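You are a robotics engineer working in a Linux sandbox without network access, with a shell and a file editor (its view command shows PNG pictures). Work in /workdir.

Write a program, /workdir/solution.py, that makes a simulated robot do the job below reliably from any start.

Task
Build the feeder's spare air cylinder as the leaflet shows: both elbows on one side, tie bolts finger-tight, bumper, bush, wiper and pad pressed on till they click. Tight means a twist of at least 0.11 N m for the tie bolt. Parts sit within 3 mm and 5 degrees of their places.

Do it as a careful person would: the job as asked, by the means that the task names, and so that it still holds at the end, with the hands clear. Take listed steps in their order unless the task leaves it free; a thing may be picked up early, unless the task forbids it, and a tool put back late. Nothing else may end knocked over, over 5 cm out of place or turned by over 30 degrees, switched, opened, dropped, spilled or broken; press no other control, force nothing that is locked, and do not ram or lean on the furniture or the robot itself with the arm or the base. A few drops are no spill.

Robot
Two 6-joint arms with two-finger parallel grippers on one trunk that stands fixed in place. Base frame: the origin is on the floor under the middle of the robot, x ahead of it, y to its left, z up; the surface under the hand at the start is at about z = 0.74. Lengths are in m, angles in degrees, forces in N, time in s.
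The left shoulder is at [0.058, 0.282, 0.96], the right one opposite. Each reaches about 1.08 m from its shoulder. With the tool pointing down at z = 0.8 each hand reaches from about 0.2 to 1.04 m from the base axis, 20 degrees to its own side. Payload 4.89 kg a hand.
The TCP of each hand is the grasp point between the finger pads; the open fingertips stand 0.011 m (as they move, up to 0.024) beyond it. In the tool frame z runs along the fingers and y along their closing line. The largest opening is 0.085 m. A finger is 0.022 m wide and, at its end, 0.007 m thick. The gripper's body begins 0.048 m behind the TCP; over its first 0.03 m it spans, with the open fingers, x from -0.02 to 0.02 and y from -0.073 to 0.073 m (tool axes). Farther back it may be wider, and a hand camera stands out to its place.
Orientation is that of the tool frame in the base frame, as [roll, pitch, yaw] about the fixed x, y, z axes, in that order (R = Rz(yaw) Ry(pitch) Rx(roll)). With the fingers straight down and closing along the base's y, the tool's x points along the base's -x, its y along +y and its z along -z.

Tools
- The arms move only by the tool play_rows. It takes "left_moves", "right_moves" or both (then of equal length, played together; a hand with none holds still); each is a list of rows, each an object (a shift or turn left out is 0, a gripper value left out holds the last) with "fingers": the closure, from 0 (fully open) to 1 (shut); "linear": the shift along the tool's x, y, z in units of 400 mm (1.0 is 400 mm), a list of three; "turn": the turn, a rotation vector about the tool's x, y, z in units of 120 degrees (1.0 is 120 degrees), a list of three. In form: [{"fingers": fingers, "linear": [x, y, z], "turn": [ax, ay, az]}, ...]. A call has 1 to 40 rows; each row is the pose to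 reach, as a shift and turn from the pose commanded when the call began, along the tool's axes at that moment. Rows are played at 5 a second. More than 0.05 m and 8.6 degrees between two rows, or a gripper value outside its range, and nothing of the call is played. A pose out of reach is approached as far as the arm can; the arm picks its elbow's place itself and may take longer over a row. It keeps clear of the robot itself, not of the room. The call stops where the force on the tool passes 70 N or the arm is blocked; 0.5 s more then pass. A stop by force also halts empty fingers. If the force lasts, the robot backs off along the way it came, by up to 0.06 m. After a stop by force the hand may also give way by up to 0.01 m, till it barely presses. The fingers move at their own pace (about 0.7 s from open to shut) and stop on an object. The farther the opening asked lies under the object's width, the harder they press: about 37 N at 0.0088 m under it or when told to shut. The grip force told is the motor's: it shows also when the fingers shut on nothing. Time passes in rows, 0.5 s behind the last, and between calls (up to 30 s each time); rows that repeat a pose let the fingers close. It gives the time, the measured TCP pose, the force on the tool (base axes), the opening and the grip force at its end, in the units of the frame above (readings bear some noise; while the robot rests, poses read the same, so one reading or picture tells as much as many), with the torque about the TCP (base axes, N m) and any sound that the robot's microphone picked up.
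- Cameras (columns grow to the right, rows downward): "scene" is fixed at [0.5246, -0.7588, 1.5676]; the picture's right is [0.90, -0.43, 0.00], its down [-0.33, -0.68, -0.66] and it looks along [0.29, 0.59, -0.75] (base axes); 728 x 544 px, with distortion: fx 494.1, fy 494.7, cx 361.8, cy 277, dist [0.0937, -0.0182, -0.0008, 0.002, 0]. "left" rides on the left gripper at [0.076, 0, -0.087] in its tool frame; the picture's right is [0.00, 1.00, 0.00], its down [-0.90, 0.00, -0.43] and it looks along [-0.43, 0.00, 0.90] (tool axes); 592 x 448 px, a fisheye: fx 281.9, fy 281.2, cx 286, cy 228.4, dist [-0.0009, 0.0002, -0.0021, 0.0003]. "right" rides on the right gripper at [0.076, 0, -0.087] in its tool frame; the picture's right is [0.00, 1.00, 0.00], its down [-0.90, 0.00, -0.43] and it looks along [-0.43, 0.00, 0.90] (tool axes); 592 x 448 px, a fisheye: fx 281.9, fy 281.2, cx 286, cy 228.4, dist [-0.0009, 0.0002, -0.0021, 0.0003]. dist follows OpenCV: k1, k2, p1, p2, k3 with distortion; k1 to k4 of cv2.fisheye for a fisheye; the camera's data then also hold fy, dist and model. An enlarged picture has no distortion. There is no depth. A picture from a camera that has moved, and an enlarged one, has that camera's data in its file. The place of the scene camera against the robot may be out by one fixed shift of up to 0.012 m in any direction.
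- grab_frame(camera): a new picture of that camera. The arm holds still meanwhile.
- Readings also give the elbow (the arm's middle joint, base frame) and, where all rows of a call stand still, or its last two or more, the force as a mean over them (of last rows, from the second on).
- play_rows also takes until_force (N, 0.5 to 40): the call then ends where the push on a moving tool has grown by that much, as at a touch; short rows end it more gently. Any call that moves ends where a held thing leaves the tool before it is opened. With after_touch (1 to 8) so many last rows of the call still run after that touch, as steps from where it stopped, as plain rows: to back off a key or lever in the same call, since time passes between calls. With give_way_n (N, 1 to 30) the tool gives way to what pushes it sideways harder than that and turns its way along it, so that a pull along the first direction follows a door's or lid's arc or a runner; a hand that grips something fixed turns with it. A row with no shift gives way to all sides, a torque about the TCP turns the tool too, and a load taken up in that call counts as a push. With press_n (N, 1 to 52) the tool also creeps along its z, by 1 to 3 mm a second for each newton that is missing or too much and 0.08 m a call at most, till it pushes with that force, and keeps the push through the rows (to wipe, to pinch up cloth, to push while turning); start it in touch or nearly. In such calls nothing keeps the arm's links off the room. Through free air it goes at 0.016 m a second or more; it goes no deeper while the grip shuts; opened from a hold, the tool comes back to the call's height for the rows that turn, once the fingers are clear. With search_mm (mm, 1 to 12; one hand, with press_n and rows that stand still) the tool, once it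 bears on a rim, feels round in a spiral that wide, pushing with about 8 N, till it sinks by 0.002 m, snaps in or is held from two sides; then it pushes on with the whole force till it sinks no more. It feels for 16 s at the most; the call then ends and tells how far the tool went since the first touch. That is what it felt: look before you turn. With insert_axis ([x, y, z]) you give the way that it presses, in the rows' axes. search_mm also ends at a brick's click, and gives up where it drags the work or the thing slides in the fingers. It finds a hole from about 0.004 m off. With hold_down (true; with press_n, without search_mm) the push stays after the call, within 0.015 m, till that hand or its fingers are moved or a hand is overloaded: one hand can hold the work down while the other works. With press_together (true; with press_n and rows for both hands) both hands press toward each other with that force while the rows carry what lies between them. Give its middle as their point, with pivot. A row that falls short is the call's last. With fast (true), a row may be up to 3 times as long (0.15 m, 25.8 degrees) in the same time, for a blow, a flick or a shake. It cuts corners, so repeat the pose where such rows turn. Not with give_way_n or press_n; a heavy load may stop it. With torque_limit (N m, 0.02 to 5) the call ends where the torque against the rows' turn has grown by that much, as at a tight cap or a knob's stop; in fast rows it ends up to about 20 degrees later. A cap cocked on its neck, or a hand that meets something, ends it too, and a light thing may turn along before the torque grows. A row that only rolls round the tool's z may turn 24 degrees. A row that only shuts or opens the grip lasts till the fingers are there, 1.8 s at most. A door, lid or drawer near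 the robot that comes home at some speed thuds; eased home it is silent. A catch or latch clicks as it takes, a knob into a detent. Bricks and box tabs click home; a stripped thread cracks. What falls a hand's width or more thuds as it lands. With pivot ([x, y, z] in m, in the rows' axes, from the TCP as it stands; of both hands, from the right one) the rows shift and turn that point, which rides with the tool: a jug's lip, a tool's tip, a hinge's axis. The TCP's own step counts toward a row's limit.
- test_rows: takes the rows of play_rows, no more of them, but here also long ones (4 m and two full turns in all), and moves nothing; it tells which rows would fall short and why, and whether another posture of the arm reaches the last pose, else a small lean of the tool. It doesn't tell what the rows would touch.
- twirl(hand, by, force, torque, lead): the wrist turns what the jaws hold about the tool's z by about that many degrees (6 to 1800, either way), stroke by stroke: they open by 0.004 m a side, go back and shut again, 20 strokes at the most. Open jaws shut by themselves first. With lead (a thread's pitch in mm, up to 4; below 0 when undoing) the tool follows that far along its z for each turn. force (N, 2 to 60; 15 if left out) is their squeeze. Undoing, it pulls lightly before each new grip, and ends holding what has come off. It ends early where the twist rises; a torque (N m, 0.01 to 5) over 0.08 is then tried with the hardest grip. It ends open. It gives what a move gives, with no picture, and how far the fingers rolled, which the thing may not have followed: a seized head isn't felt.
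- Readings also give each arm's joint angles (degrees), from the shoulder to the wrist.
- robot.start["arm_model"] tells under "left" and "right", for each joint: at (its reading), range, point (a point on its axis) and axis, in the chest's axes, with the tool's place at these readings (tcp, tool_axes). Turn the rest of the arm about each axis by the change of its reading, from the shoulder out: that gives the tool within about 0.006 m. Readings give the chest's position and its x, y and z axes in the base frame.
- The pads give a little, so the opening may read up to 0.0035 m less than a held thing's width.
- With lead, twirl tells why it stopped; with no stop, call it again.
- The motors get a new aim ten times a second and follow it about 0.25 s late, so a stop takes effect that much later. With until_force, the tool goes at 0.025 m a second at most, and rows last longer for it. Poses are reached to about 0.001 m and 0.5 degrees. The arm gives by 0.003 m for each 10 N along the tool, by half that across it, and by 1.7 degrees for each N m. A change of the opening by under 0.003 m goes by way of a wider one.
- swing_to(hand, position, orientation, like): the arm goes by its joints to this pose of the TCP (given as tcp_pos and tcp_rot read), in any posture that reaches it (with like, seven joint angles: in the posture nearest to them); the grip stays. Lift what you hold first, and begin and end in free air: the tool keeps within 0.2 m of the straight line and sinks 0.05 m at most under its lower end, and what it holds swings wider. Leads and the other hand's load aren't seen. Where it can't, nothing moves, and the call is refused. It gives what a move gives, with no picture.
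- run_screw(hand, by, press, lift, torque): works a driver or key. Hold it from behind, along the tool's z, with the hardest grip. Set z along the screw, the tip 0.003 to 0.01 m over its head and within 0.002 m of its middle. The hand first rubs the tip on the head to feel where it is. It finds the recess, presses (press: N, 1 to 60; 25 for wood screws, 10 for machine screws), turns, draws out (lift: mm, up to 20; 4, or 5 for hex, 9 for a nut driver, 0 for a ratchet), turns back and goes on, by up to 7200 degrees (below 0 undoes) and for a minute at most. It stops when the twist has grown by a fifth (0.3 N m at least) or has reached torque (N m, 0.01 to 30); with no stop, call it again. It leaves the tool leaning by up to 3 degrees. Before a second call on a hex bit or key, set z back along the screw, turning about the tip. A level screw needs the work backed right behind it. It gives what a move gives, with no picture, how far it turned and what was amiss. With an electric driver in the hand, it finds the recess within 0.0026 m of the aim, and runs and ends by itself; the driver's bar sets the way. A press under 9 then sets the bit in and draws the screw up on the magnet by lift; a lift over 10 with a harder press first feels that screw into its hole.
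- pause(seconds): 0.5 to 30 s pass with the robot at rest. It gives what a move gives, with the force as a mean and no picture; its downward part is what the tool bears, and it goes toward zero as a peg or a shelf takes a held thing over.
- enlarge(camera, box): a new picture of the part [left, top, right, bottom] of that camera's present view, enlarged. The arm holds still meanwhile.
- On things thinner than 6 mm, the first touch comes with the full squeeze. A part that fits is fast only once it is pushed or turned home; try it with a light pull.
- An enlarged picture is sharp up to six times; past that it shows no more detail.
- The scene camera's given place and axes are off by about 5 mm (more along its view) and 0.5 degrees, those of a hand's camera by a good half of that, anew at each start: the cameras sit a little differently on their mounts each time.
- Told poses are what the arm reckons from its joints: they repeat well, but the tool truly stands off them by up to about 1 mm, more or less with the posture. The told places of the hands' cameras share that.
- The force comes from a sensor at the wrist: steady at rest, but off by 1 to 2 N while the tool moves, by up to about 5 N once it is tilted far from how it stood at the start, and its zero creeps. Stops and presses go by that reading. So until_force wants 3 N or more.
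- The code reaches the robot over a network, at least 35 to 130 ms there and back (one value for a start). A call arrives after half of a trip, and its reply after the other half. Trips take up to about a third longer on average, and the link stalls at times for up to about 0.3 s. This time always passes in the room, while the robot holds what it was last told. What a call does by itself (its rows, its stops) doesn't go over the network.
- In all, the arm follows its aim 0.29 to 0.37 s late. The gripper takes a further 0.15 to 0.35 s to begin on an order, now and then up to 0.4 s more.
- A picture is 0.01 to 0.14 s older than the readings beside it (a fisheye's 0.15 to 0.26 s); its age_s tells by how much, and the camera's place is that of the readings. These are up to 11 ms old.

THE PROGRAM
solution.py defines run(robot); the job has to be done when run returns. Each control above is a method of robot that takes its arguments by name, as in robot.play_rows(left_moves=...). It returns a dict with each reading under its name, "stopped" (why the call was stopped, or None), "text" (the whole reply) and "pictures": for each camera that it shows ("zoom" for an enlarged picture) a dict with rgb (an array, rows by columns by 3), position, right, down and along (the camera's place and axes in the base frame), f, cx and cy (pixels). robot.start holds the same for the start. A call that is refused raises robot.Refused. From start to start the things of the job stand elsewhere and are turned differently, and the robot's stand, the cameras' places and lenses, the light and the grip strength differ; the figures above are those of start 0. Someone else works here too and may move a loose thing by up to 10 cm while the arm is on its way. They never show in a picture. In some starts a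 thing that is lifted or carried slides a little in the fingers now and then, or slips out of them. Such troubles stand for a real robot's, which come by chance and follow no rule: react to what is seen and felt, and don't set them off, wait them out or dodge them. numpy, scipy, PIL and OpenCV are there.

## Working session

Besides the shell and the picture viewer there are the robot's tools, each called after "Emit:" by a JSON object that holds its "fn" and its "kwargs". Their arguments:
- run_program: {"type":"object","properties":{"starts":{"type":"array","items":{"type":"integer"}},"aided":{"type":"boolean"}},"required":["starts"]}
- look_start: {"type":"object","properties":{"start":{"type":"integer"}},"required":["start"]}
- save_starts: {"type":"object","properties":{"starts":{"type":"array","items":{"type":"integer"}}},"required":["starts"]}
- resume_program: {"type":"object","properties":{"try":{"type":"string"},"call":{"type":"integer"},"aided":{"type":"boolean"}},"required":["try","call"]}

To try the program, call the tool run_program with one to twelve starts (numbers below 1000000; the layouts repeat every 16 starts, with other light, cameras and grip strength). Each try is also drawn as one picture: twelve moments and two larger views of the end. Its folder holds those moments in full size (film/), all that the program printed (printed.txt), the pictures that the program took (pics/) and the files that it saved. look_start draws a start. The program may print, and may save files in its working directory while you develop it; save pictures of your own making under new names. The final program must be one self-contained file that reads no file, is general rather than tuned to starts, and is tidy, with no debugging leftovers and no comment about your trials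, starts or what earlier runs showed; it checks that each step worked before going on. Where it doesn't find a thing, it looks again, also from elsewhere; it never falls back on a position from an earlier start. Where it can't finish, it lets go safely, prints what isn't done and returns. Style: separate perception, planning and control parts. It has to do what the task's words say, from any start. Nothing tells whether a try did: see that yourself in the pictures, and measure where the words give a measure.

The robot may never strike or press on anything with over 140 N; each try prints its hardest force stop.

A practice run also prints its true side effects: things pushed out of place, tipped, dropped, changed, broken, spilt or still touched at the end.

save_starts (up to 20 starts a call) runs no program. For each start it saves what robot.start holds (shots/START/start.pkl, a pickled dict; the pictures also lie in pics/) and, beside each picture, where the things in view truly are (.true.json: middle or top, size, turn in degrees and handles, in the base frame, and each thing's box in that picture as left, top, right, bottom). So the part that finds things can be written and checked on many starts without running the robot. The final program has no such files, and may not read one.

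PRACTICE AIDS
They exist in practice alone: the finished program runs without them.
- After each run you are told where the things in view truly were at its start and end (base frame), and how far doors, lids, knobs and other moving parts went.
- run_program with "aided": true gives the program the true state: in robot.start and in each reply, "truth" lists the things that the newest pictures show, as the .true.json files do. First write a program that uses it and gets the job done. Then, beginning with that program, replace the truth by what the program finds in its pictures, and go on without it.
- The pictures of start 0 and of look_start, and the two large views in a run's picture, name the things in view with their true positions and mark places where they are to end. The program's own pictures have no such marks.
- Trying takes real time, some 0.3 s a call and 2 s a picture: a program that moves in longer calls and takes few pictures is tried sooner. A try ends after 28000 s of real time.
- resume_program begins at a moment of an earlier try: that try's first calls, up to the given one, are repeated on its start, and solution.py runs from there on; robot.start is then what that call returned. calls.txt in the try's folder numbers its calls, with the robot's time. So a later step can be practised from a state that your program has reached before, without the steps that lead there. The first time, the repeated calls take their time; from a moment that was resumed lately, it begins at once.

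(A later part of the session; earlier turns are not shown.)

```bash
cd /workdir; cat dev/g_job.py
```

```text
# ======================================================================================
# The job
# ======================================================================================

class Job:
    """Takes the leaflet's steps in order, and checks each before going on."""

    ATTEMPTS = 7
    SURVEY_SPOTS = {"left": [(0.58, 0.3), (0.88, 0.3), (0.88, 0.0)], "right": [(0.58, -0.36), (0.88, -0.36), (0.58, -0.02)]}

    def __init__(self, robot):
        self.bench = Bench(BENCH_HEIGHT)
        self.planner = Planner(robot.start, self.bench)
        self.eyes = Eyes(robot, self.bench)
        self.ears = Ears()
        readings = dict(robot.start)
        self.hands = {hand: Hand(robot, hand, readings, self.ears, self.planner) for hand in HANDS}
        self.surveys = 0
        self.first_survey = None
        self.origins = {}
        self.strays = set()
        self.unfinished = []

    def park(self, hand):
        rest = self.planner.rest(hand)
        if np.linalg.norm(self.hands[hand].tool.p - rest.p) > 0.02:
            self.hands[hand].travel(rest)

    def use(self, hand):
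        """That hand, with the other one out of its way."""
        self.park(HANDS[1 - HANDS.index(hand)])
        return self.hands[hand]

    # ---- finding things

    def survey(self):
        """Maps the loose things anew, each time from slightly different spots."""
        shift = about_z(130 * self.surveys)[:2, 0] * (0.06 if self.surveys else 0.0)
        self.surveys += 1
        views = []
        for hand, spots in self.SURVEY_SPOTS.items():
            arm = self.use(hand)
            for spot in spots:
                arm.travel(self.planner.lookout(hand, *(spot + shift)))
                arm.open_wide()
                views.append(self.eyes.wide(arm))
        before = {thing: self.bench.places.pop(thing) for thing in self.bench.loose()}
        survey = Survey(views, self.bench)
        survey.enter_all()
        self.bench.places = {**{thing: frame for thing, frame in before.items() if thing not in BOLTS}, **self.bench.places}
        return survey

    def prepare(self):
        """Maps the bench and calibrates both cameras on the fixture."""
        for hand, arm in self.hands.items():
            arm.glide(self.planner.rest(hand), 0.04)
        survey = self.survey()
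        while self.surveys < 3 and not all(thing in self.bench.places for thing in (FIXTURE, *RACKS, *LEAFLET_ORDER)):
            survey = self.survey()
        if FIXTURE not in self.bench.places:
            raise Trouble("the fixture was not found")
        sightings = [self.calibrate(self.use(hand)) for hand in HANDS]
        self.bench.places[FIXTURE] = Frame(np.mean([sighting.frame.p for sighting in sightings], axis=0),
                                           Rotation.from_matrix([s.frame.R for s in sightings]).mean().as_matrix())
        for view in survey.views:
            view.frame = view.frame.nudged(self.eyes.mounts[view.hand])
        survey.refine()
        self.first_survey = survey

    def calibrate(self, arm):
        for _ in range(3):
            views = []
            for pose in self.planner.viewpoints(arm.hand, self.bench.fixture.p + 0.04 * UP):
                arm.travel(pose)
                views.append(self.eyes.close_up(arm, FIXTURE.shape, self.bench.fixture, 0.016, (0.035, 1)))
            sighting = self.eyes.calibrate(arm.hand, views)
            if sighting.support > 0.5:
                self.bench.places[FIXTURE] = sighting.frame
                return sighting
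        raise Trouble("the fixture could not be measured")

    def search_seat(self, arm, part):
        """Looks for the part on the assembly from two sides; gives the better sighting."""
        sightings = [Sighting(self.bench.seat(part), 0.0)]
        for pose in list(self.planner.viewpoints(arm.hand, self.bench.seat(part).p + part.grip * MM * UP))[:2]:
            arm.travel(pose)
            sightings.append(self.eyes.at_seat(arm, part))
        return max(sightings, key=lambda sighting: sighting.support)

    def examine(self, part, spot):
        """Looks at a spot from all sides, and maps the part if it lies there; tells whether it does."""
        arm, views = self.use("left" if spot[1] > 0 else "right"), []
        for pose in list(self.planner.viewpoints(arm.hand, spot)):
            arm.travel(pose)
            arm.open_wide()
            views.append(self.eyes.around(arm, part, spot))
        self.bench.places.pop(part, None)
        frame = measure_fallen(views, part, spot, self.bench)
        if frame:
            self.bench.places[part] = frame
        return frame is not None

    def search(self, part, survey):
        """Looks for a part that may have fallen: where the survey hints at it, then on the assembly."""
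        hints = [[frame.to_world(part.shape.heart)] if frame else [] for frame in (self.bench.places.get(part), self.origins.get(part))]
        if any(self.examine(part, spot) for spot in hints[0] + survey.new_patches(self.first_survey, part) + hints[1]):
            survey.enter_surroundings()
            return
        sighting = self.search_seat(self.use("right"), part)
        if sighting.support < 0.7 or not self.bench.threaded(part, sighting.frame):
            raise Trouble(f"the {part.name} was not found")
        self.bench.places[part] = sighting.frame

    def locate(self, part):
        """Makes sure from above that the part, and what stands round it, are where the map has them."""
        if part in self.bench.places and part not in self.strays:
            x, y, _ = self.bench.places[part].p
            arm = self.use("left" if y > 0 else "right")
            arm.travel(self.planner.lookout(arm.hand, x - 0.02, y))
            gone = self.eyes.missing(self.eyes.wide(arm))
            if not gone:
                return
            for thing in gone:
                del self.bench.places[thing]
        survey = self.survey()
        if part not in self.bench.places or (part in self.strays and part not in BOLTS):
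            self.search(part, survey)

    def sight(self, arm, part):
        """Measures the part from just above it."""
        sighting = self.eyes.standing(arm, part)
        if sighting.support < 0.5:
            del self.bench.places[part]
            raise Trouble(f"the {part.name} is not where it was")
        leaning_seal = part is SEAL and sighting.frame.lean > 4
        self.bench.places[part] = downhill(sighting.frame) if leaning_seal else sighting.frame
        return self.bench.places[part]

    # ---- fetching a part

    def prise_seal(self):
        """The seal sits too close round its peg to be gripped till one side of it is lifted."""
        way = self.planner.prising(self.bench.places[SEAL])
        if way is None:
            raise Trouble("there is no room to get at the seal")
        arm, side = self.use(way.hand), np.sign(way.tilt)
        arm.set_opening(way.opening)
        arm.travel(prising_pose(self.bench.places[SEAL], way.yaw, side, 34, 30))
        frame = self.sight(arm, SEAL)
        if self.bench.on_peg(frame):
            self.bench.places[SEAL] = prised(frame, way.yaw, side)
            arm.prise(frame, way)

    def take(self, part, grasp):
        """Grips the part and, unless it is on the assembly already, lifts it clear."""
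        arm, planned = self.use(grasp.hand), grasp.tool(part, self.bench.places[part])
        arm.set_opening(grasp.opening)
        arm.travel(planned.shifted((overlap(part, self.bench.places[part], planned) + 0.028) * UP))
        frame = self.sight(arm, part)
        turned = np.degrees(Rotation.from_matrix(planned.R.T @ grasp.tool(part, frame).R).magnitude())
        if turned > 20 or (part is SEAL and self.bench.on_peg(frame)) or not self.planner.still_clear(part, frame, grasp):
            raise Trouble(f"the {part.name} does not lie as expected")
        arm.grip(part, frame, grasp, lightly=part.clicks and self.bench.threaded(part, frame))
        del self.bench.places[part]
        if not self.bench.threaded(part, frame):
            self.origins[part] = frame
        if part is SEAL or not self.bench.threaded(part, frame):
            arm.lift(lift_for(part) * (frame.axis if part in BOLTS and frame.lean < TOPPLED else UP))
        return arm

    def set_down(self, arm, frame):
        part = arm.part
        arm.travel(arm.carrying(frame.shifted(lift_for(part) * UP)))
        if part in BOLTS and frame.lean < TOPPLED:
            arm.lower(frame, -4, 4)
        else:
            arm.peck(frame, np.zeros(3), 20, -4)
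        self.bench.places[part] = frame
        arm.withdraw()

    def fetch(self, part):
        """Takes the part in a way that lets it be fitted; gives the hand and the seat, turned to suit."""
        if part not in self.bench.places or not self.bench.threaded(part, self.bench.places[part]):
            self.locate(part)
        if part is SEAL and self.bench.on_peg(self.bench.places[part]):
            self.prise_seal()
        for _ in range(5):
            _, take, fit = self.planner.transfer(part, self.bench.places[part])
            if take:
                return self.take(part, take), self.bench.seat(part) @ upright([0, 0, 0], fit.yaw - take.yaw)
            take, place = self.planner.detour(part, self.bench.places[part]) or (None, None)
            if take is None:
                break
            self.set_down(self.take(part, take), place)
            if place.lean > TOPPLED and not self.examine(part, place.to_world(part.shape.heart)):
                raise Trouble(f"the {part.name} did not stay where it was put")
        raise Trouble(f"there is no room to take the {part.name}")

    # ---- fitting a part

    def regauge(self, arm):
        """Measures how the part sits in the fingers."""
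        sighting, view = self.eyes.in_hand(arm)
        if sighting.score > 0.65:
            if sighting.frame.lean > 12 and arm.part not in BOLTS:
                raise Trouble(f"the {arm.part.name} sits askew in the fingers")
            arm.hold = arm.tool.inverse() @ sighting.frame
        return view

    def insert(self, arm, seat, anew):
        """Brings the held part down to its seat: from where it is if that is on the way, else from above."""
        part = arm.part
        depth, home = (4, 6) if part.clicks else (-4, 13 if part is SEAL else 2.2)
        for from_above in (anew or not self.bench.threaded(part, arm.held), True):
            if from_above:
                arm.travel(arm.carrying(seat.shifted((part.entry * MM + HOVER) * UP)))
                view = self.regauge(arm)
                if part in BOLTS and not arm.lower(seat.shifted(self.eyes.bolt_hole(arm, view)), part.entry - 8, part.entry - 4):
                    continue
            if part.clicks:
                arm.slacken()
            if arm.lower(seat, depth, home):
                if part.clicks and not arm.clicked():
                    arm.push_home(seat)
                return
        raise Trouble(f"the {part.name} does not go home")

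    def tamp_seal(self, arm):
        yaw, opening = tool_angles(arm.aim.R)[0], 0.052
        place = self.bench.seat(SEAL).p + (SEAL.shape.height + fingertip(opening)) * UP
        for turn in (0, -90 * np.sign(yaw or 1)):
            arm.tamp(Frame(place, tool_turn(yaw + turn, 0)), opening, [6])

    def confirm(self, arm, part):
        """Looks whether the part that was let go sits on its seat."""
        sighting = self.eyes.at_seat(arm, part)
        if part is SEAL and self.bench.threaded(part, sighting.frame) and not self.bench.seated(part, sighting.frame):
            self.tamp_seal(arm)
            sighting = self.eyes.at_seat(arm, part)
        if sighting.support < 0.3:
            sighting = self.search_seat(arm, part)
        if sighting.support < 0.3:
            del self.bench.places[part]
            raise Trouble(f"the {part.name} is not on the assembly")
        if sighting.support > 0.6 and not self.bench.seated(part, sighting.frame):
            self.bench.places[part] = sighting.frame
            raise Trouble(f"the {part.name} does not sit right")
        if part.clicks:
            raise Trouble(f"the {part.name} has not clicked")

    def press_again(self, part, above):
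        """Grips a part that may have sprung loose under a later one, and pushes it home."""
        seat, grasp = self.bench.seat(part), self.planner.regripping(part, above)
        if grasp is None:
            raise Trouble(f"there is no room to press the {part.name} again")
        arm, rise = self.use(grasp.hand), part.entry * MM + HOVER
        arm.set_opening(grasp.opening)
        arm.travel(grasp.tool(part, seat).shifted(rise * UP))
        arm.grip(part, seat, grasp, lightly=True)
        arm.push_home(seat.shifted(-0.002 * UP))
        arm.let_go(grasp.opening)
        arm.rise(rise)

    def attempt(self, part, anew=False):
        arm, seat = self.fetch(part)
        self.insert(arm, seat, anew)
        self.bench.places[part] = self.bench.seat(part)
        on_top = arm.tool.shifted(overlap(part, arm.held, arm.tool) * UP)
        arm.withdraw()
        for beneath in CLICKED_BENEATH.get(part, ()):
            if self.ears.pops and self.ears.balance < part.clicks:
                self.press_again(beneath, part)
        if part.clicks and not arm.clicked():
            self.use(arm.hand).tamp(on_top, max(part.width - 14, 20) * MM, [12, 18])
        if not (part.clicks and arm.clicked()):
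            self.confirm(arm, part)
        self.bench.fitted.add(part)

    def free_hands(self):
        """Puts down what a hand still holds, and notes where a part that it has lost may be."""
        for arm in self.hands.values():
            part = arm.part
            if part is None:
                continue
            if arm.holds(part):
                origin = self.origins.get(part) or upright(self.planner.free_spots(arm.hand, part)[0])
                pegged = part.foot and part not in BOLTS
                self.set_down(arm, pegged and self.planner.putting_down(part, arm.grasp) or origin)
                continue
            self.strays.add(part)
            if np.linalg.norm((arm.held.p - self.bench.seat(part).p)[:2]) < 0.012:
                self.bench.places[part] = self.bench.seat(part)
            arm.let_go()

    def fit(self, part):
        self.ears.begin_step()
        for attempt in range(self.ATTEMPTS):
            if attempt == 3:
                self.strays.add(part)
            try:
                self.free_hands()
                return self.attempt(part)
            except Trouble as trouble:
                print(f"Trying again: {trouble}.")
        raise Trouble(f"the {part.name} could not be fitted")

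    def reset(self, bolt):
        """Draws a bolt that does not bite and sets it in anew."""
        self.bench.fitted.discard(bolt)
        try:
            self.attempt(bolt, anew=True)
        except Trouble:
            self.fit(bolt)

    def tighten(self, bolt):
        for turn in range(4):
            if turn == 2:
                self.reset(bolt)
            try:
                grasp = self.planner.turning(bolt)
                if grasp is None:
                    raise Trouble(f"no hand can turn {bolt.name}")
                return self.use(grasp.hand).tighten(bolt, self.bench.seat(bolt), grasp)
            except Trouble as trouble:
                print(f"Trying again: {trouble}.")
        self.unfinished.append(f"{bolt.name} is not tight")

    def build(self):
        self.prepare()
        for part in LEAFLET_ORDER:
            self.fit(part)
            if part is BOLTS[-1]:
                for bolt in BOLTS:
                    self.tighten(bolt)

    def leave(self):
        self.free_hands()
        for hand in HANDS:
            self.park(hand)


def run(robot):
    job = Job(robot)
    for stage in (job.build, job.leave):
        try:
            stage()
        except Trouble as trouble:
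            print(f"Stopped: {trouble}.")
    undone = [f"the {part.name} is not fitted" for part in LEAFLET_ORDER if part not in job.bench.fitted] + job.unfinished
    print("Not done: " + "; ".join(undone) + "." if undone else "The cylinder is built.")
```

```bash
cd /workdir; cat dev/a_model.py dev/b_shape.py
```

```text
"""Builds the spare air cylinder on its fixture, step by step as the leaflet shows.

Parts: geometry (shapes of things and of the robot), perception, planning, control, job.
Lengths are in metres and angles in degrees unless a name or a table says otherwise.
"""
from copy import copy
from dataclasses import dataclass, replace

import cv2
import numpy as np
from scipy.spatial import cKDTree
from scipy.spatial.transform import Rotation

# ======================================================================================
# Geometry
# ======================================================================================

MM = 0.001
UP = np.array([0.0, 0.0, 1.0])
TOOL_DOWN = np.diag([-1.0, 1.0, -1.0])
HANDS = ("left", "right")
BENCH_HEIGHT = 0.74
FULL_OPENING = 0.085
TOPPLED, OVERTURNED = 40, 150      # a thing that leans more than this lies on its side, or upside down
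CAMERA_PLACE = np.array([0.076, 0.0, -0.087])
CAMERA_LOOK = np.array([-0.43, 0.0, 0.903])


def unit(v):
    return v / (np.linalg.norm(v, axis=-1, keepdims=True) + 1e-12)


def about_z(angle):
    c, s = np.cos(np.radians(angle)), np.sin(np.radians(angle))
    return np.array([[c, -s, 0.0], [s, c, 0.0], [0.0, 0.0, 1.0]])


def angle_between(a, b):
    return float(np.degrees(np.arccos(np.clip(unit(a) @ unit(b), -1, 1))))


def wrapped(angle, period=360.0):
    return (angle + period / 2) % period - period / 2


@dataclass(frozen=True)
class Frame:
    """A place and an orientation."""
    p: np.ndarray
    R: np.ndarray

    def __matmul__(self, other):
        return Frame(self.p + self.R @ other.p, self.R @ other.R)

    def inverse(self):
        return Frame(-self.R.T @ self.p, self.R.T)

    def to_world(self, points):
        return points @ self.R.T + self.p

    def to_local(self, points):
        return (points - self.p) @ self.R

    def shifted(self, shift):
        return Frame(self.p + shift, self.R)

    def nudged(self, step):
        """Shifted by step[:3] and turned by step[3:] (radians), along its own axes."""
        return self @ Frame(np.asarray(step[:3]), Rotation.from_rotvec(step[3:]).as_matrix())

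    def swung(self, pivot, axis, angle):
        turn = Rotation.from_rotvec(np.radians(angle) * axis).as_matrix()
        return Frame(pivot + turn @ (self.p - pivot), turn @ self.R)

    @property
    def axis(self):
        return self.R[:, 2]

    @property
    def lean(self):
        return angle_between(self.axis, UP)

    @property
    def heading(self):
        return float(np.degrees(np.arctan2(self.R[1, 0], self.R[0, 0])))


def upright(place, heading=0.0):
    return Frame(np.array(place, float), about_z(heading))


def downhill(frame):
    """A leaning frame, turned about its own axis so that its x points down the slope."""
    return frame @ upright([0, 0, 0], np.degrees(np.arctan2(-frame.R[2, 1], -frame.R[2, 0])))


def tool_turn(yaw, tilt, roll=0.0):
    """Fingers down, then tilted to point towards the heading yaw, with the camera underneath."""
    return Rotation.from_euler("ZYX", [yaw, -tilt, roll], degrees=True).as_matrix() @ TOOL_DOWN


def tool_angles(R):
    return Rotation.from_matrix(R @ TOOL_DOWN).as_euler("ZYX", degrees=True) * [1, -1, 1]


def in_boxes(points, boxes):
    inside = np.zeros(points.shape[:-1], bool)
    for box in boxes:
        inside |= ((points > box[:, 0]) & (points < box[:, 1])).all(-1)
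    return inside


def box_surface(box, spacing):
    ticks = [np.linspace(low, high, int((high - low) / spacing) + 2) for low, high in box]
    grid = np.stack(np.meshgrid(*ticks), -1).reshape(-1, 3)
    return grid[~in_boxes(grid, [box + np.array([1e-6, -1e-6])])]


class Shape:
    """A thing as a turned profile (r, z; anticlockwise) and boxes, given in mm.

    Its origin is the middle of its foot. The first box is its main block, holes (x, y, z, r) are
    circles on faces that look up, and marks (r, z) are lines round its wall. Its stout portion lies
    within bulk of the point heart.
    """

    def __init__(self, profile, boxes=(), holes=(), marks=()):
        self.profile = np.array(profile, float) * MM
        self.boxes = np.array(boxes, float).reshape(-1, 3, 2) * MM
        self.radius, self.height = self.profile.max(0)
        widest = self.profile[self.profile[:, 0] > 0.6 * self.radius, 1]
        self.heart = (widest.min() + widest.max()) / 2 * UP
        self.bulk, self.extent = np.hypot(self.radius, np.ptp(widest) / 2), np.inf
        self.reversible = sorted(profile) == sorted((r, round(self.height / MM - z, 3)) for r, z in profile)
        self.section = np.zeros((int(self.height / 1e-4) + 3, int(self.radius / 1e-4) + 3), np.uint8)
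        cv2.fillPoly(self.section, [np.round(self.profile / 1e-4).astype(np.int32)], 1)
        self.section = cv2.erode(self.section, np.ones((3, 3), np.uint8))
        sides = list(zip(self.profile, np.roll(self.profile, -1, axis=0)))
        self.walls = [(a[0], a[1], b[1]) for a, b in sides if a[0] == b[0] and b[1] - a[1] > 2 * MM]
        edges = list(self._rims()) + list(self._box_edges()) + list(self._holes(holes)) + list(self._marks(marks))
        self.edges = [np.vstack(column) for column in zip(*edges)]
        skin = [self._circle(r, z, int(r / (0.6 * MM)) + 1)[0] for a, b in sides
                for r, z in np.linspace(a, b, int(np.linalg.norm(b - a) / (5 * MM)) + 1, endpoint=False)
                if np.linalg.norm(b - a) > 1.5 * MM]
        self.skin = np.vstack(skin + [box_surface(box, 6 * MM) for box in self.boxes])
        self.span = np.hypot(self.skin[:, 0], self.skin[:, 1]).max()

    @staticmethod
    def _circle(r, z, count):
        a = np.linspace(0, 2 * np.pi, count, endpoint=False)
        outward = np.c_[np.cos(a), np.sin(a), 0 * a]
        return r * outward + z * UP, outward

    def _rims(self):
        """Edges as (points, tangents, normals of the face on one side, normals of the other)."""
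        normals = unit(np.roll(self.profile, -1, axis=0) - self.profile)[:, ::-1] * [1, -1]
        for (r, z), before, after in zip(self.profile, np.roll(normals, 1, axis=0), normals):
            if r > 0:
                points, out = self._circle(r, z, int(14 + 2 * r / MM))
                yield points, np.cross(UP, out), before[0] * out + before[1] * UP, after[0] * out + after[1] * UP

    def _holes(self, holes):
        for x, y, z, r in np.array(holes, float).reshape(-1, 4) * MM:
            points, out = self._circle(r, z, 24)
            yield points + [x, y, 0], np.cross(UP, out), 0 * out + UP, 0 * out - UP

    def _marks(self, marks):
        for r, z in np.array(marks, float).reshape(-1, 2) * MM:
            points, out = self._circle(r, z, 60)
            yield points, np.cross(UP, out), out, 0 * out

    def _box_edges(self):
        for (_, half_x), (_, half_y), (low, high) in self.boxes[:1]:
            half = np.array([half_x, half_y, 0])
            for side in range(4):
                out, along, _ = about_z(90 * side).T
                run = np.linspace(-0.94, 0.94, 24)[:, None] * half * along
                rise = np.linspace(low + 2 * MM, high - 2 * MM, 8)[:, None] * UP
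                for points, *directions in ((half * out + run + high * UP, along, out, UP),
                                            (half * out + run + low * UP, along, out, -UP),
                                            (half * (out + along) + rise, UP, out, along)):
                    yield (points, *(0 * points + d for d in directions))

    def levels(self, frame):
        """The heights of its lowest and highest points at that frame."""
        heights = frame.to_world(self.skin)[:, 2]
        return heights.min(), heights.max()

    def contains(self, points):
        r = np.round(np.hypot(points[..., 0], points[..., 1]) / 1e-4).astype(int)
        z = np.round(points[..., 2] / 1e-4).astype(int)
        rows, columns = self.section.shape
        inside = (z >= 0) & (self.section[np.clip(z, 0, rows - 1), np.minimum(r, columns - 1)] > 0)
        return inside | in_boxes(points, self.boxes)

    def outline(self, eye):
        """Points and tangents of the edges that face eye, and which of them are contours."""
        points, tangents, first, second = self.edges
        facing = [((eye - points) * normals).sum(1) > 0 for normals in (first, second)]
        shown = facing[0] | facing[1]
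        found = [(points[shown], tangents[shown], (facing[0] ^ facing[1])[shown])]
        away, bearing = np.hypot(eye[0], eye[1]), np.arctan2(eye[1], eye[0])
        for r, low, high in self.walls:
            if away > 1.5 * r:
                z = np.linspace(low + 0.5 * MM, high - 0.5 * MM, int(np.clip((high - low) / MM, 4, 70)))
                for a in (bearing - np.arccos(r / away), bearing + np.arccos(r / away)):
                    line = np.c_[r * np.cos(a) + 0 * z, r * np.sin(a) + 0 * z, z]
                    found.append((line, 0 * line + UP, np.ones(len(z), bool)))
        columns = [np.concatenate(column) for column in zip(*found)]
        return [column[np.linalg.norm(columns[0] - self.heart, axis=1) < self.extent] for column in columns]

    def portion(self, beyond):
        """The same shape with no edges but those of its stout portion and that far beyond it."""
        portion = copy(self)
        portion.extent = self.bulk + beyond
        return portion


def ring_shape(inner, outer, height, lead=1.0, edge=0.4):
    return Shape([(inner + lead, 0), (outer - edge, 0), (outer, edge), (outer, height - edge),
                  (outer - edge, height), (inner + lead, height), (inner, height - lead), (inner, lead)])


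def block_shape(length, width, height):
    return Shape([(0, 0), (2, 0), (2, 2), (0, 2)], [(-length / 2, length / 2, -width / 2, width / 2, 0, height)])


@dataclass(frozen=True)
class Face:
    """The level face by which a thing is known from above: a ring, or a rectangle; in mm."""
    colour: str
    height: float
    inner: float = 0
    outer: float = np.inf
    sides: tuple = (np.inf, np.inf)

    @property
    def size(self):
        return min(self.outer, np.hypot(*self.sides) / 2)

    @property
    def headings(self):
        if np.isfinite(self.outer):
            return [0.0]
        return np.arange(0, 90 if self.sides[0] == self.sides[1] else 180, np.degrees(6 / self.size))

    def covers(self, x, y):
        r = np.hypot(x, y)
        return (r >= self.inner) & (r <= self.outer) & (abs(x) <= self.sides[0] / 2) & (abs(y) <= self.sides[1] / 2)

    def points(self):
        x, y = np.mgrid[-self.size:self.size:25j, -self.size:self.size:25j]
        return np.dstack([x, y, 0 * x + self.height])[self.covers(x, y)] * MM


@dataclass(frozen=True, eq=False)
class Thing:
    name: str
    shape: Shape
    face: Face
    foot: float        # height of its foot over the bench where it is laid out; all heights in mm


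@dataclass(frozen=True, eq=False)
class Part(Thing):
    width: float       # across the place where it is gripped
    grip: float        # height of the fingers' lowest point over its foot
    tilts: tuple       # tilts of the hand that keep it clear of the rod, best first
    seat: float        # height of its foot over the bench when fitted
    entry: float       # height over the seat at which it first meets the assembly
    clicks: bool = False

    @property
    def slender(self):
        return self.shape.height > 5 * self.shape.radius


BOLT_PLACES = [(24, 24), (-24, -24), (24, -24), (-24, 24)]

FIXTURE = Thing("fixture", Shape(
    [(0, 40), (24.6, 40), (24.6, 49), (23.6, 50), (17.5, 50), (16.5, 49), (16.5, 47), (0, 47)],
    boxes=[(-33, 33, -33, 33, 12, 40), (-55, 55, -76, 76, 0, 12), (-18, 18, -49, 49, 12, 26),
           (-62, -33, -6, 6, 21, 33), (-47, -37, -26, 0, 22, 32)],
    holes=[(x, y, 40, 4.0) for x, y in BOLT_PLACES]), Face("slate", 12, 52, sides=(110, 152)), 0)
PEG_BOARD = Thing("peg board", block_shape(280, 72, 12), Face("wood", 12, sides=(280, 72)), 0)
HOLDER = Thing("bolt holder", block_shape(180, 56, 50), Face("wood", 50, sides=(180, 56)), 0)
STAND = Thing("piston stand", block_shape(72, 72, 16), Face("wood", 16, 7, sides=(72, 72)), 0)
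RACKS = (PEG_BOARD, HOLDER, STAND)
HOLDER_HOLES = (-67.5, -22.5, 22.5, 67.5)

ANY_TILT, SLANTED = (0, 15, 25, 35, 5, -3, -8), (45, 41, 49)

SEAL = Part("green seal", ring_shape(25.1, 29.5, 5, 0.8), Face("green", 5, 25.1, 29.5), 18, 6.8, 0, (7, -7), 40, 12)
CUSHION = Part("black cushion", ring_shape(6, 16, 12), Face("black", 12, 0, 16), 0, 32, 4, ANY_TILT, 47, 3)
ROD = Part("piston rod", Shape(
    [(0, 0), (4.6, 0), (5.6, 1), (5.6, 9), (23.5, 9), (24.5, 10), (24.5, 13.8), (24.5, 20.4), (24.5, 24), (23.5, 25),
     (12, 25), (12, 32), (11, 33), (8, 33), (8, 185), (6, 187), (0, 187)]),
    Face("grey", 25, 12, 24.5), 0, 16, 158, (25, 15, 35, 0, 45), 50, 9)
RING = Part("brown sensing ring", ring_shape(12.5, 22, 8), Face("brown", 8, 13, 22), 18, 44, 1, SLANTED, 75, 162)
BUMPER = Part("orange bumper", ring_shape(8.4, 20, 8), Face("orange", 8, 9, 20), 18, 40, 1, SLANTED, 83, 154, True)
TUBE = Part("white stop tube", ring_shape(8.5, 13.5, 22), Face("grey", 22, 9, 13.5), 0, 27, 3, SLANTED, 91, 146)
BARREL = Part("barrel", ring_shape(25, 28.5, 110, 1.2), Face("grey", 110, 25, 28.5), 0, 57, 76, SLANTED, 45, 192)
CAP = Part("front cap", Shape(
    [(12.4, 0), (23.6, 0), (24.6, 1), (24.6, 6), (16, 7), (16, 30), (16, 41.6), (15.6, 42), (12.4, 42), (11.4, 41),
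     (11.4, 1)],
    boxes=[(-33, 33, -33, 33, 6, 30), (-62, -33, -6, 6, 12, 24), (-47, -37, -26, 0, 13, 23)],
    holes=[(x, y, 30, 3.8) for x, y in BOLT_PLACES]),
    Face("grey", 30, 12, sides=(66, 66)), 0, 66, 9, (45, 41, 49, 37), 149, 88)
BOLT_SHAPE = Shape([(0, 0), (2.95, 0), (2.95, 144), (7.5, 144), (7.5, 170), (2.7, 170), (2.7, 166), (0, 166)],
                   marks=[(2.95, 0), (2.95, 15.5)])
BOLTS = [Part(f"tie bolt {k + 1}", BOLT_SHAPE, Face("black", 170, 0, 7.5), 6, 15, 153, (0, 15, 25, 35, 45), 39, 140)
         for k in range(4)]
BUSH = Part("flanged bush", Shape(
    [(9.3, 0), (10.4, 0), (11, 0.6), (11, 20), (14.9, 20), (14.9, 28.4), (14.4, 29), (9.3, 29), (8.4, 28), (8.4, 1)]),
    Face("brass", 29, 9, 14.7), 0, 30, 22, ANY_TILT, 171, 66, True)
WIPER = Part("blue wiper", ring_shape(8.3, 14.5, 8), Face("blue", 8, 9, 14.5), 18, 29, 2.2, ANY_TILT, 200, 37, True)
PAD = Part("red pusher pad", Shape(
    [(9.4, 0), (13, 0), (13, 10.5), (20, 10.5), (20, 20), (18, 22), (0, 22), (0, 10), (8.4, 10), (8.4, 1)]),
    Face("red", 22, 0, 19), 0, 40, 9, ANY_TILT, 227, 10, True)

LEAFLET_ORDER = [SEAL, CUSHION, ROD, RING, BUMPER, TUBE, BARREL, CAP, *BOLTS, BUSH, WIPER, PAD]
CLICKED_BENEATH = {TUBE: [BUMPER], WIPER: [BUSH], PAD: [BUSH, WIPER]}


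def fingertip(opening):
    """How far the fingertips stand beyond the TCP."""
    return np.sqrt(0.0572 ** 2 - (opening / 2 - 0.0055) ** 2) - 0.0329


class Gripper:
    """The fingers and their links at one opening, as boxes in the tool frame."""

    def __init__(self, opening, margin=0.0):
        w, tip = opening / 2, fingertip(opening)
        finger = np.array([[(-0.011, 0.011), (w, w + 0.0075), (tip - 0.038, tip)],
                           [(-0.011, 0.011), (w + 0.007, w + 0.014), (tip - 0.042, tip - 0.006)],
                           [(-0.0195, 0.0195), (w, w + 0.032), (tip - 0.058, tip - 0.039)],
                           [(-0.0195, 0.0195), (0.5 * w + 0.005, 0.061 + 0.3 * w), (-0.055, tip - 0.058)],
                           [(-0.0195, 0.0195), (-0.001, 0.065 + 0.2 * w), (-0.1, -0.048)]])
        other = finger.copy()
        other[:, 1] = -finger[:, 1, ::-1]
        self.boxes = np.vstack([finger, other]) + np.array([-margin, margin])

    def contains(self, points):
        return in_boxes(points, self.boxes)


class Bench:
    """The map: what is known of the bench and of the things on it."""

    WALL_GAP = 0.018

    def __init__(self, height):
        self.height = height
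        self.edges = np.array([(0.3, 1.2), (-0.6, 0.6)])
        self.clutter = np.zeros((0, 3))
        self.places = {}
        self.fitted = set()

    @property
    def fixture(self):
        return self.places[FIXTURE]

    @property
    def wall(self):
        return self.edges[1, 1] + self.WALL_GAP

    def loose(self):
        return [thing for thing in self.places if thing is not FIXTURE and thing not in self.fitted]

    def bodies(self, *without):
        return [(thing.shape, frame) for thing, frame in self.places.items() if thing not in without]

    def points(self, *without):
        return np.vstack([self.clutter] + [frame.to_world(shape.skin) for shape, frame in self.bodies(*without)])

    def seat(self, part):
        x, y = BOLT_PLACES[BOLTS.index(part)] if part in BOLTS else (0, 0)
        return self.fixture @ upright(np.array([x, y, part.seat]) * MM)

    def threaded(self, part, frame):
        """Whether the part, at that frame, is on the assembly."""
        x, y, z = self.seat(part).to_local(frame.p) / MM
        return np.hypot(x, y) < 8 and -5 < z < part.entry + 2 and frame.lean < 20

    def seated(self, part, frame):
        x, y, z = self.seat(part).to_local(frame.p)
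        return np.linalg.norm([x, y, max(z, 0.0)]) < 3 * MM and frame.lean < 4.5

    def on_peg(self, frame):
        return frame.lean < 4 and abs(frame.p[2] - self.height - SEAL.foot * MM) < 3 * MM
```

```bash
cd /workdir; cat dev/d_fit.py
```

```text
# ======================================================================================
# Perception
# ======================================================================================

class Camera:
    """The lens of a picture, put at a frame whose axes are right, down and along."""

    def __init__(self, picture, frame):
        self.frame = frame
        self.focal = np.array([picture["f"], picture.get("fy", picture["f"])], float)
        self.centre = np.array([picture["cx"], picture["cy"]], float)
        self.model, self.dist = picture.get("model"), picture.get("dist")
        self.size = np.array(np.shape(picture["rgb"])[1::-1])

    def project(self, points):
        local = self.frame.to_local(points)
        if self.model == "fisheye":
            r = np.linalg.norm(local[..., :2], axis=-1, keepdims=True) + 1e-12
            t = np.arctan2(r, local[..., 2:])
            flat = local[..., :2] / r * t * np.polyval(np.r_[self.dist[::-1], 1], t * t)
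        else:
            flat = local[..., :2] / np.maximum(local[..., 2:], 1e-4)
            if self.dist is not None:
                k1, k2, p1, p2, k3 = self.dist
                r2 = np.minimum((flat ** 2).sum(-1, keepdims=True), 2.0)
                skew = np.array([p2, p1])
                flat = flat * (1 + r2 * (k1 + r2 * (k2 + r2 * k3)) + 2 * (flat @ skew)[..., None]) + r2 * skew
        return self.centre + self.focal * flat

    def within(self, pixels, border=4):
        inside = ((pixels > border) & (pixels < self.size - 1 - border)).all(-1)
        if self.model == "fisheye":
            inside &= np.linalg.norm(pixels - self.centre, axis=-1) < 0.98 * self.focal[0]
        return inside


def told_frame(picture):
    axes = np.array([picture["right"], picture["down"], picture["along"]], float).T
    return Frame(np.array(picture["position"], float), Rotation.from_matrix(axes).as_matrix())


# Ranges of redness, blueness and lightness: logarithms, taken against the teal of the bench.
COLOURS = {
    "teal": ((-0.14, 0.14), (-0.08, 0.1), (-0.75, 0.7)),
    "slate": ((0.09, 0.4), (-0.1, 0.1), (-1.5, 0.1)),
    "grey": ((0.15, 0.43), (-0.04, 0.12), (-0.4, 1.5)),
    "black": ((0.13, 0.43), (-0.08, 0.12), (-3.0, -0.3)),
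    "green": ((-0.4, 0.26), (-0.6, -0.14), (-1.0, 0.5)),
    "brown": ((0.45, 0.74), (-0.27, -0.02), (-1.3, -0.05)),
    "orange": ((0.3, 0.95), (-1.6, -0.33), (-0.5, 1.0)),
    "blue": ((-0.6, 0.32), (0.15, 1.0), (-1.0, 0.5)),
    "red": ((0.62, 1.8), (-0.12, 0.14), (-1.2, 0.3)),
    "brass": ((0.0, 0.48), (-0.45, -0.04), (-0.6, 1.5)),
    "wood": ((0.3, 0.62), (-0.45, -0.09), (-0.5, 0.8)),
}


def likeness(hues, colour, slack=0.0):
    """How well hues match a colour, from 0 to 1; slack widens its ranges."""
    low, high = np.array(COLOURS[colour], np.float32).T
    margins = np.minimum(hues - low, high - hues) / np.array([0.06, 0.05, 0.15], np.float32) + np.float32(slack)
    return np.clip(0.5 + np.minimum(np.minimum(margins[..., 0], margins[..., 1]), margins[..., 2]), 0, 1)


def edge_field(tones, floor):
    """The direction of edges as a doubled angle (cosine, sine), fading out where they are faint."""
    gx, gy = (cv2.Sobel(tones, cv2.CV_32F, *order, scale=1 / 8) for order in ((1, 0), (0, 1)))
    xx, yy, xy = ((a * b) @ np.ones(3, np.float32) for a, b in ((gx, gx), (gy, gy), (gx, gy)))
    return np.dstack([xx - yy, 2 * xy]) / (np.sqrt(xx + yy) + np.float32(floor))[..., None] ** 2


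class View(Camera):
    """A picture from a hand, with its camera and the gripper (shape, frame) that hides some of it."""

    def __init__(self, picture, hand, frame, gripper):
        super().__init__(picture, frame)
        self.hand = hand
        self.rgb = np.asarray(picture["rgb"], np.float32)
        self.tones = cv2.GaussianBlur(np.sqrt(self.rgb + 12) * 22, (0, 0), 0.9)
        self.gripper = gripper
        self.hues = None

    def bench_colour(self, height):
        x, y = np.mgrid[0.45:1.0:0.02, -0.55:0.55:0.02]
        points = np.dstack([x, y, 0 * x + height]).reshape(-1, 3)
        points = points[unit(self.frame.p - points)[:, 2] > 0.65]
        return np.median(self.sample(self.rgb, self.project(points[self.sees(points)])), axis=0)

    def balance(self, teal):
        red, green, blue = cv2.split(np.log((cv2.GaussianBlur(self.rgb, (0, 0), 0.5) + 10) / (teal + 10)))
        self.hues = np.dstack([red - green, blue - green, green])

    def colour_share(self, points, colour, others=(), slack=0.0):
        """The share of the points that show that colour; None if most of them are out of sight."""
        seen = self.sees(points, others)
        if seen.mean() < 0.3:
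            return None
        return float(likeness(self.sample(self.hues, self.project(points[seen])), colour, slack).mean())

    def elbow_contrast(self, thing, frame):
        """How much the bright stem of the thing's elbow stands out where that frame puts it."""
        (tip, _), _, heights = thing.shape.boxes[-2]
        y, x = np.mgrid[-0.01:0.01:21j, tip:tip + 0.011:6j]
        points = frame.to_world(np.dstack([x, y, 0 * x + heights.mean()]))
        if not self.sees(points[10]).all():
            return 0.0
        paleness = self.sample(self.hues, self.project(points)).mean(1) @ [2, 0, 1]
        return float((paleness[6:15] - np.maximum(paleness[:9], paleness[12:])).max())

    def sample(self, image, pixels):
        flat = np.clip(pixels, -10, 5000).reshape(len(pixels), -1, 2).astype(np.float32)
        values = cv2.remap(image, flat, None, cv2.INTER_LINEAR, borderMode=cv2.BORDER_REPLICATE)
        return values.reshape(pixels.shape[:-1] + image.shape[2:])

    def pixels_per_metre(self, point):
        return self.focal[0] / np.linalg.norm(point - self.frame.p)

    def sees(self, points, bodies=()):
        """Which points lie in the picture with neither the gripper nor the bodies (shape, frame) in front."""
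        seen = self.within(self.project(points))
        towards = self.frame.p - points[seen]
        far = np.linalg.norm(towards, axis=1, keepdims=True)
        steps = np.r_[np.arange(0.5, 4, 0.7), np.arange(4, 30, 1.5), np.arange(30, 300, 3.0)] * MM
        near_points, near_camera = (points[seen, None] + unit(towards)[:, None] * along[..., None] for along in (
            np.minimum(steps, far - 0.02), np.maximum(far - np.arange(0.04, 0.16, 0.0015), 0.0005)))
        clear = np.ones(len(far), bool)
        for rays, (shape, frame) in [(near_camera, self.gripper)] + [(near_points, body) for body in bodies]:
            clear[clear] = ~shape.contains(frame.to_local(rays[clear])).any(1)
        seen[seen] = clear
        return seen


class Outline:
    """The edges of one thing that one view should show."""

    def __init__(self, view, shape, frame, others=()):
        self.view = view
        points, tangents, contour = shape.outline(frame.to_local(view.frame.p))
        seen = view.sees(frame.to_world(points), [(shape, frame)] + list(others))
        self.points, self.tangents, self.contour = points[seen], tangents[seen], contour[seen]
        self.scale = view.pixels_per_metre(frame.to_world((self.points if seen.any() else points).mean(0)))

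    def __len__(self):
        return len(self.points)

    def pixels(self, frame):
        return self.view.project(frame.to_world(self.points))

    def drawn(self, frame):
        pixels = self.pixels(frame)
        along = unit(self.view.project(frame.to_world(self.points + 1e-4 * self.tangents)) - pixels)
        return pixels, along[:, ::-1] * [1, -1]

    def doubled(self, normals):
        """The normals as doubled angles, with more weight on the contours."""
        x, y = normals.T
        return np.c_[x * x - y * y, 2 * x * y] * np.where(self.contour, 1.0, 0.4)[:, None]

    def crossings(self, pixels, normals, reach):
        """Edges of the picture across each point: offsets along the normal and strengths, 0 to 1."""
        steps = np.arange(-np.ceil(reach) - 2, np.ceil(reach) + 2.1, 0.5)
        across = pixels[:, None] + normals[:, None] * steps[None, :, None]
        along = (normals[:, ::-1] * [-1, 1])[:, None]
        lanes = [self.view.sample(self.view.tones, across + k * along) for k in (-2.5, -1, 1, 2.5)]
        tones = np.mean(lanes, axis=0)
        slope = np.linalg.norm(tones[:, 2:] - tones[:, :-2], axis=-1)
        askew = np.linalg.norm(lanes[2] - lanes[1], axis=-1)[:, 2:-2] / 2
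        before, here, after = slope[:, :-2], slope[:, 1:-1], slope[:, 2:]
        peak = (here >= before) & (here > after) & (here > 1.6 * askew)
        offsets = steps[2:-2] + 0.25 * (after - before) / np.maximum(2 * here - before - after, 1e-6) * peak
        contrast = np.maximum(here - 1.5, 0)
        return offsets, peak * contrast / (contrast + 3.0)

    def best_shift(self, frame, reach):
        """The shift in the picture, of reach metres at most, that lays the outline on edges."""
        pixels, normals = self.drawn(frame)
        reach = reach * self.scale
        cell = max(1.0, reach / 40, 0.25 * MM * self.scale)
        field = edge_field(cv2.GaussianBlur(self.view.tones, (0, 0), 0.6 * cell), 3 / np.sqrt(cell))
        grid = np.arange(-np.ceil(reach / cell), np.ceil(reach / cell) + 1) * cell
        shifts = np.stack(np.meshgrid(grid, grid), -1).reshape(-1, 2)
        shifts = shifts[np.linalg.norm(shifts, axis=1) <= reach + cell]
        score = (self.view.sample(field, shifts[:, None] + pixels) * self.doubled(normals)).sum((1, 2))
        return shifts[np.argmax(score)]

    def matches(self, frame, reach, shift=0.0):
        """For each point: the nearest clear edge within about reach pixels, its normal and strength."""
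        pixels, normals = self.drawn(frame)
        offsets, strength = self.crossings(pixels + shift, normals, reach)
        best = np.argmax(strength * np.exp(-(offsets / reach) ** 2 * 2), axis=1)
        rows = np.arange(len(best))
        return pixels + shift + normals * offsets[rows, best, None], normals, strength[rows, best]


def fit_edges(views, shape, frames_of, spread, reach, others=(), start=None):
    """Finds the values for which frames_of(values), one frame a view, lays the shape on the edges.

    spread tells how far from 0 each value may lie, and reach how far to search in the pictures.
    Gives the values, then the shares of the contours and of the level rims that end on an edge.
    """
    spread = np.array(spread, float)
    values = np.zeros(len(spread)) if start is None else np.array(start, float)
    outlines = []
    for turn, window in enumerate(np.array([1.0, 1.0, 0.8, 0.6, 0.5, 0.4, 0.3, 0.3, 0.25]) * MM):
        frames = frames_of(values)
        if turn in (0, 1, 4):
            outlines = [Outline(view, shape, frame, others) for view, frame in zip(views, frames)]
        used = [k for k, outline in enumerate(outlines) if outline.contour.sum() >= 12]
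        if not used:
            return values, 0.0, 0.0
        found, widths = [], []
        for k in used:
            width = max(2.0, window * outlines[k].scale)
            shift = outlines[k].best_shift(frames[k], reach) if turn == 0 and reach else 0.0
            found.append(outlines[k].matches(frames[k], 1.5 * width, shift))
            widths.append(np.full(len(outlines[k]), width))
        targets, normals, strength = (np.concatenate(part) for part in zip(*found))
        widths = np.concatenate(widths)
        contour = np.concatenate([outlines[k].contour for k in used])
        trust = strength * np.where(contour, 1.0, 0.25)

        def misfit(trial):
            placed = frames_of(trial)
            return ((np.vstack([outlines[k].pixels(placed[k]) for k in used]) - targets) * normals).sum(1) / widths

        error = misfit(values)
        slopes = np.array([(misfit(values + 0.01 * step) - error) / 0.01 for step in np.diag(spread)]).T
        change = np.zeros(len(spread))
        for round_ in range(5):
            left = error + slopes @ change
            weight = trust / (1 + (left / 0.4) ** 2) if round_ or turn else trust
            change = np.linalg.solve(slopes.T @ (slopes * weight[:, None]) + np.eye(len(spread)),
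                                     -slopes.T @ (weight * error) - values / spread)
        values = values + change * spread
    hits = (np.abs(error + slopes @ change) < 0.8) & (strength > 0.2)
    rim = np.concatenate([outlines[k].tangents[:, 2] == 0 for k in used])
    return values, float(hits[contour].mean()), float(hits[rim].sum() / max(rim.sum(), 1))


# How far a thing may be from a guess: mm along its own axes, then degrees about them.
STANDING, LEANING, ANYHOW = (4, 4, 0.01, 0.01, 0.01, 4), (4, 4, 0.01, 3, 3, 0.01), (4, 4, 4, 6, 6, 4)
UPRIGHT, GRIPPED, SEATED = (4, 4, 0.7, 0.01, 0.01, 4), (2, 2, 1, 3, 3, 0.01), (0.5, 0.5, 3, 1, 1, 1)
FALLEN, LYING = (20, 20, 4, 10, 10, 4), (0.7, 4, 4, 3, 0.01, 0.01)


@dataclass
class Sighting:
    """Where a thing was seen, with the shares of its contours (support) and rims (detail) that were found."""
    frame: Frame
    support: float
    detail: float = 0.0

    @property
    def score(self):
        return (self.support + self.detail) / 2

    def unless_beaten(self, other):
        return other if other.score > self.score + 0.06 else self


def measure(views, shape, guesses, spread, reach, others=()):
    """The frame near one of the guesses, likeliest first, that fits the views best.

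    A last value lets the thing look a little nearer or farther than it is.
    """
    spread = np.r_[np.array(spread[:3]) * MM, np.radians(spread[3:]), 1.3 * MM]
    sightings = []
    for guess in guesses:
        sights = [unit(view.frame.p - guess.to_world(0.8 * shape.height * UP)) for view in views]

        def frames_of(values):
            return [guess.nudged(values[:6]).shifted(values[6] * sight) for sight in sights]

        step, *shares = fit_edges(views, shape, frames_of, spread, reach, others)
        sightings.append(Sighting(guess.nudged(step[:6]), *(shares if abs(step[6]) < 8 * MM else [0.0])))
        sightings[-1].depth = step[6] #DEV
        if sightings[-1].score > 0.8:
            break
    return sightings[0].unless_beaten(max(sightings, key=lambda sighting: sighting.score))


def attitudes(part):
    """Turns that cover all the ways in which a fallen part may lie."""
    if part is CAP:
        angles = [(heading, lean, spin) for heading in range(0, 360, 15) for lean in (0, 90, 180)
                  for spin in range(0, 360 if lean == 90 else 1, 90)]
    else:
        angles = [(heading, lean, 0) for lean in range(0, 91 if part.shape.reversible else 181, 15)
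                  for heading in np.linspace(0, 360, int(24 * np.sin(np.radians(lean))) + 1, endpoint=False)]
    return Rotation.from_euler("ZYZ", angles, degrees=True).as_matrix()


def rough_fits(views, part, spot, others):
    """Frames near the spot at which the stout portion of the part matches the views, best first."""
    shape, turns = part.shape.portion(0.015), attitudes(part)
    cell, reach = shape.bulk / 14, 0.012 + 0.4 * shape.bulk
    hearts = spot + np.moveaxis(np.mgrid[-reach:reach:cell, -reach:reach:cell, -shape.radius:0.025:cell], 0, -1)
    scores = np.zeros((len(turns), *hearts.shape[:3]), np.float32)
    for view in views:
        shrink = 1 / (cell * view.pixels_per_metre(spot))
        tones = cv2.resize(view.tones, None, fx=2 * shrink, fy=2 * shrink, interpolation=cv2.INTER_AREA)
        field = cv2.split(cv2.pyrDown(edge_field(tones, 3)))
        places = view.project(hearts) * shrink
        weight = view.sees(hearts[::5, ::5, ::5].reshape(-1, 3), others).mean()
        for turn, score in zip(turns, scores):
            frame = Frame(spot - turn @ shape.heart, turn)
            outline = Outline(view, shape, frame)
            pixels, normals = outline.drawn(frame)
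            offsets = np.round((pixels - view.project(spot)) * shrink).astype(int)
            half = np.abs(offsets).max(initial=1)
            stencil = np.zeros((2 * half + 1, 2 * half + 1, 2), np.float32)
            np.add.at(stencil, tuple(offsets.T[::-1] + half), outline.doubled(normals) / (len(outline) + 30))
            score += weight * view.sample(sum(map(cv2.filter2D, field, (-1, -1), cv2.split(stencil))), places)
    scores = scores.reshape(len(turns), -1)
    return [Frame(hearts.reshape(-1, 3)[scores[k].argmax()] - turns[k] @ shape.heart, turns[k])
            for k in np.argsort(-scores.max(1))[:6]]


def agreement(views, shape, frame, others):
    """How well the edges in the views run along the outline of the shape at that frame; about 0 by chance."""
    total, weight = 0.0, 100.0
    for outline in filter(len, (Outline(view, shape, frame, others) for view in views)):
        pixels, normals = outline.drawn(frame)
        total += (outline.view.sample(edge_field(outline.view.tones, 3), pixels) * outline.doubled(normals)).sum()
        weight += np.linalg.norm(outline.doubled(normals), axis=1).sum()
    return total / weight


def measure_fallen(views, part, spot, bench):
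    """The frame at which the part lies near the spot, whichever way up; None if it is not there."""
    others, best = bench.bodies(part), (0.3, None)
    for frame in rough_fits(views, part, spot, others):
        for beyond in (0.015, 0.02, 0.06, 1.0):
            frame = measure(views, part.shape.portion(beyond), [frame], FALLEN, 0.002, others).frame
        if part.shape.levels(frame)[0] > bench.height - 3 * MM:
            best = max(best, (agreement(views, part.shape, frame, others), frame), key=lambda found: found[0])
    frame = best[1]
    if frame and part.shape.reversible and frame.lean > 90:
        frame = frame.nudged([0, 0, part.shape.height, np.pi, 0, 0])
    if frame and frame.lean < 3:
        return upright(frame.p, frame.heading)
    return frame if part is CAP else frame and downhill(frame)
```

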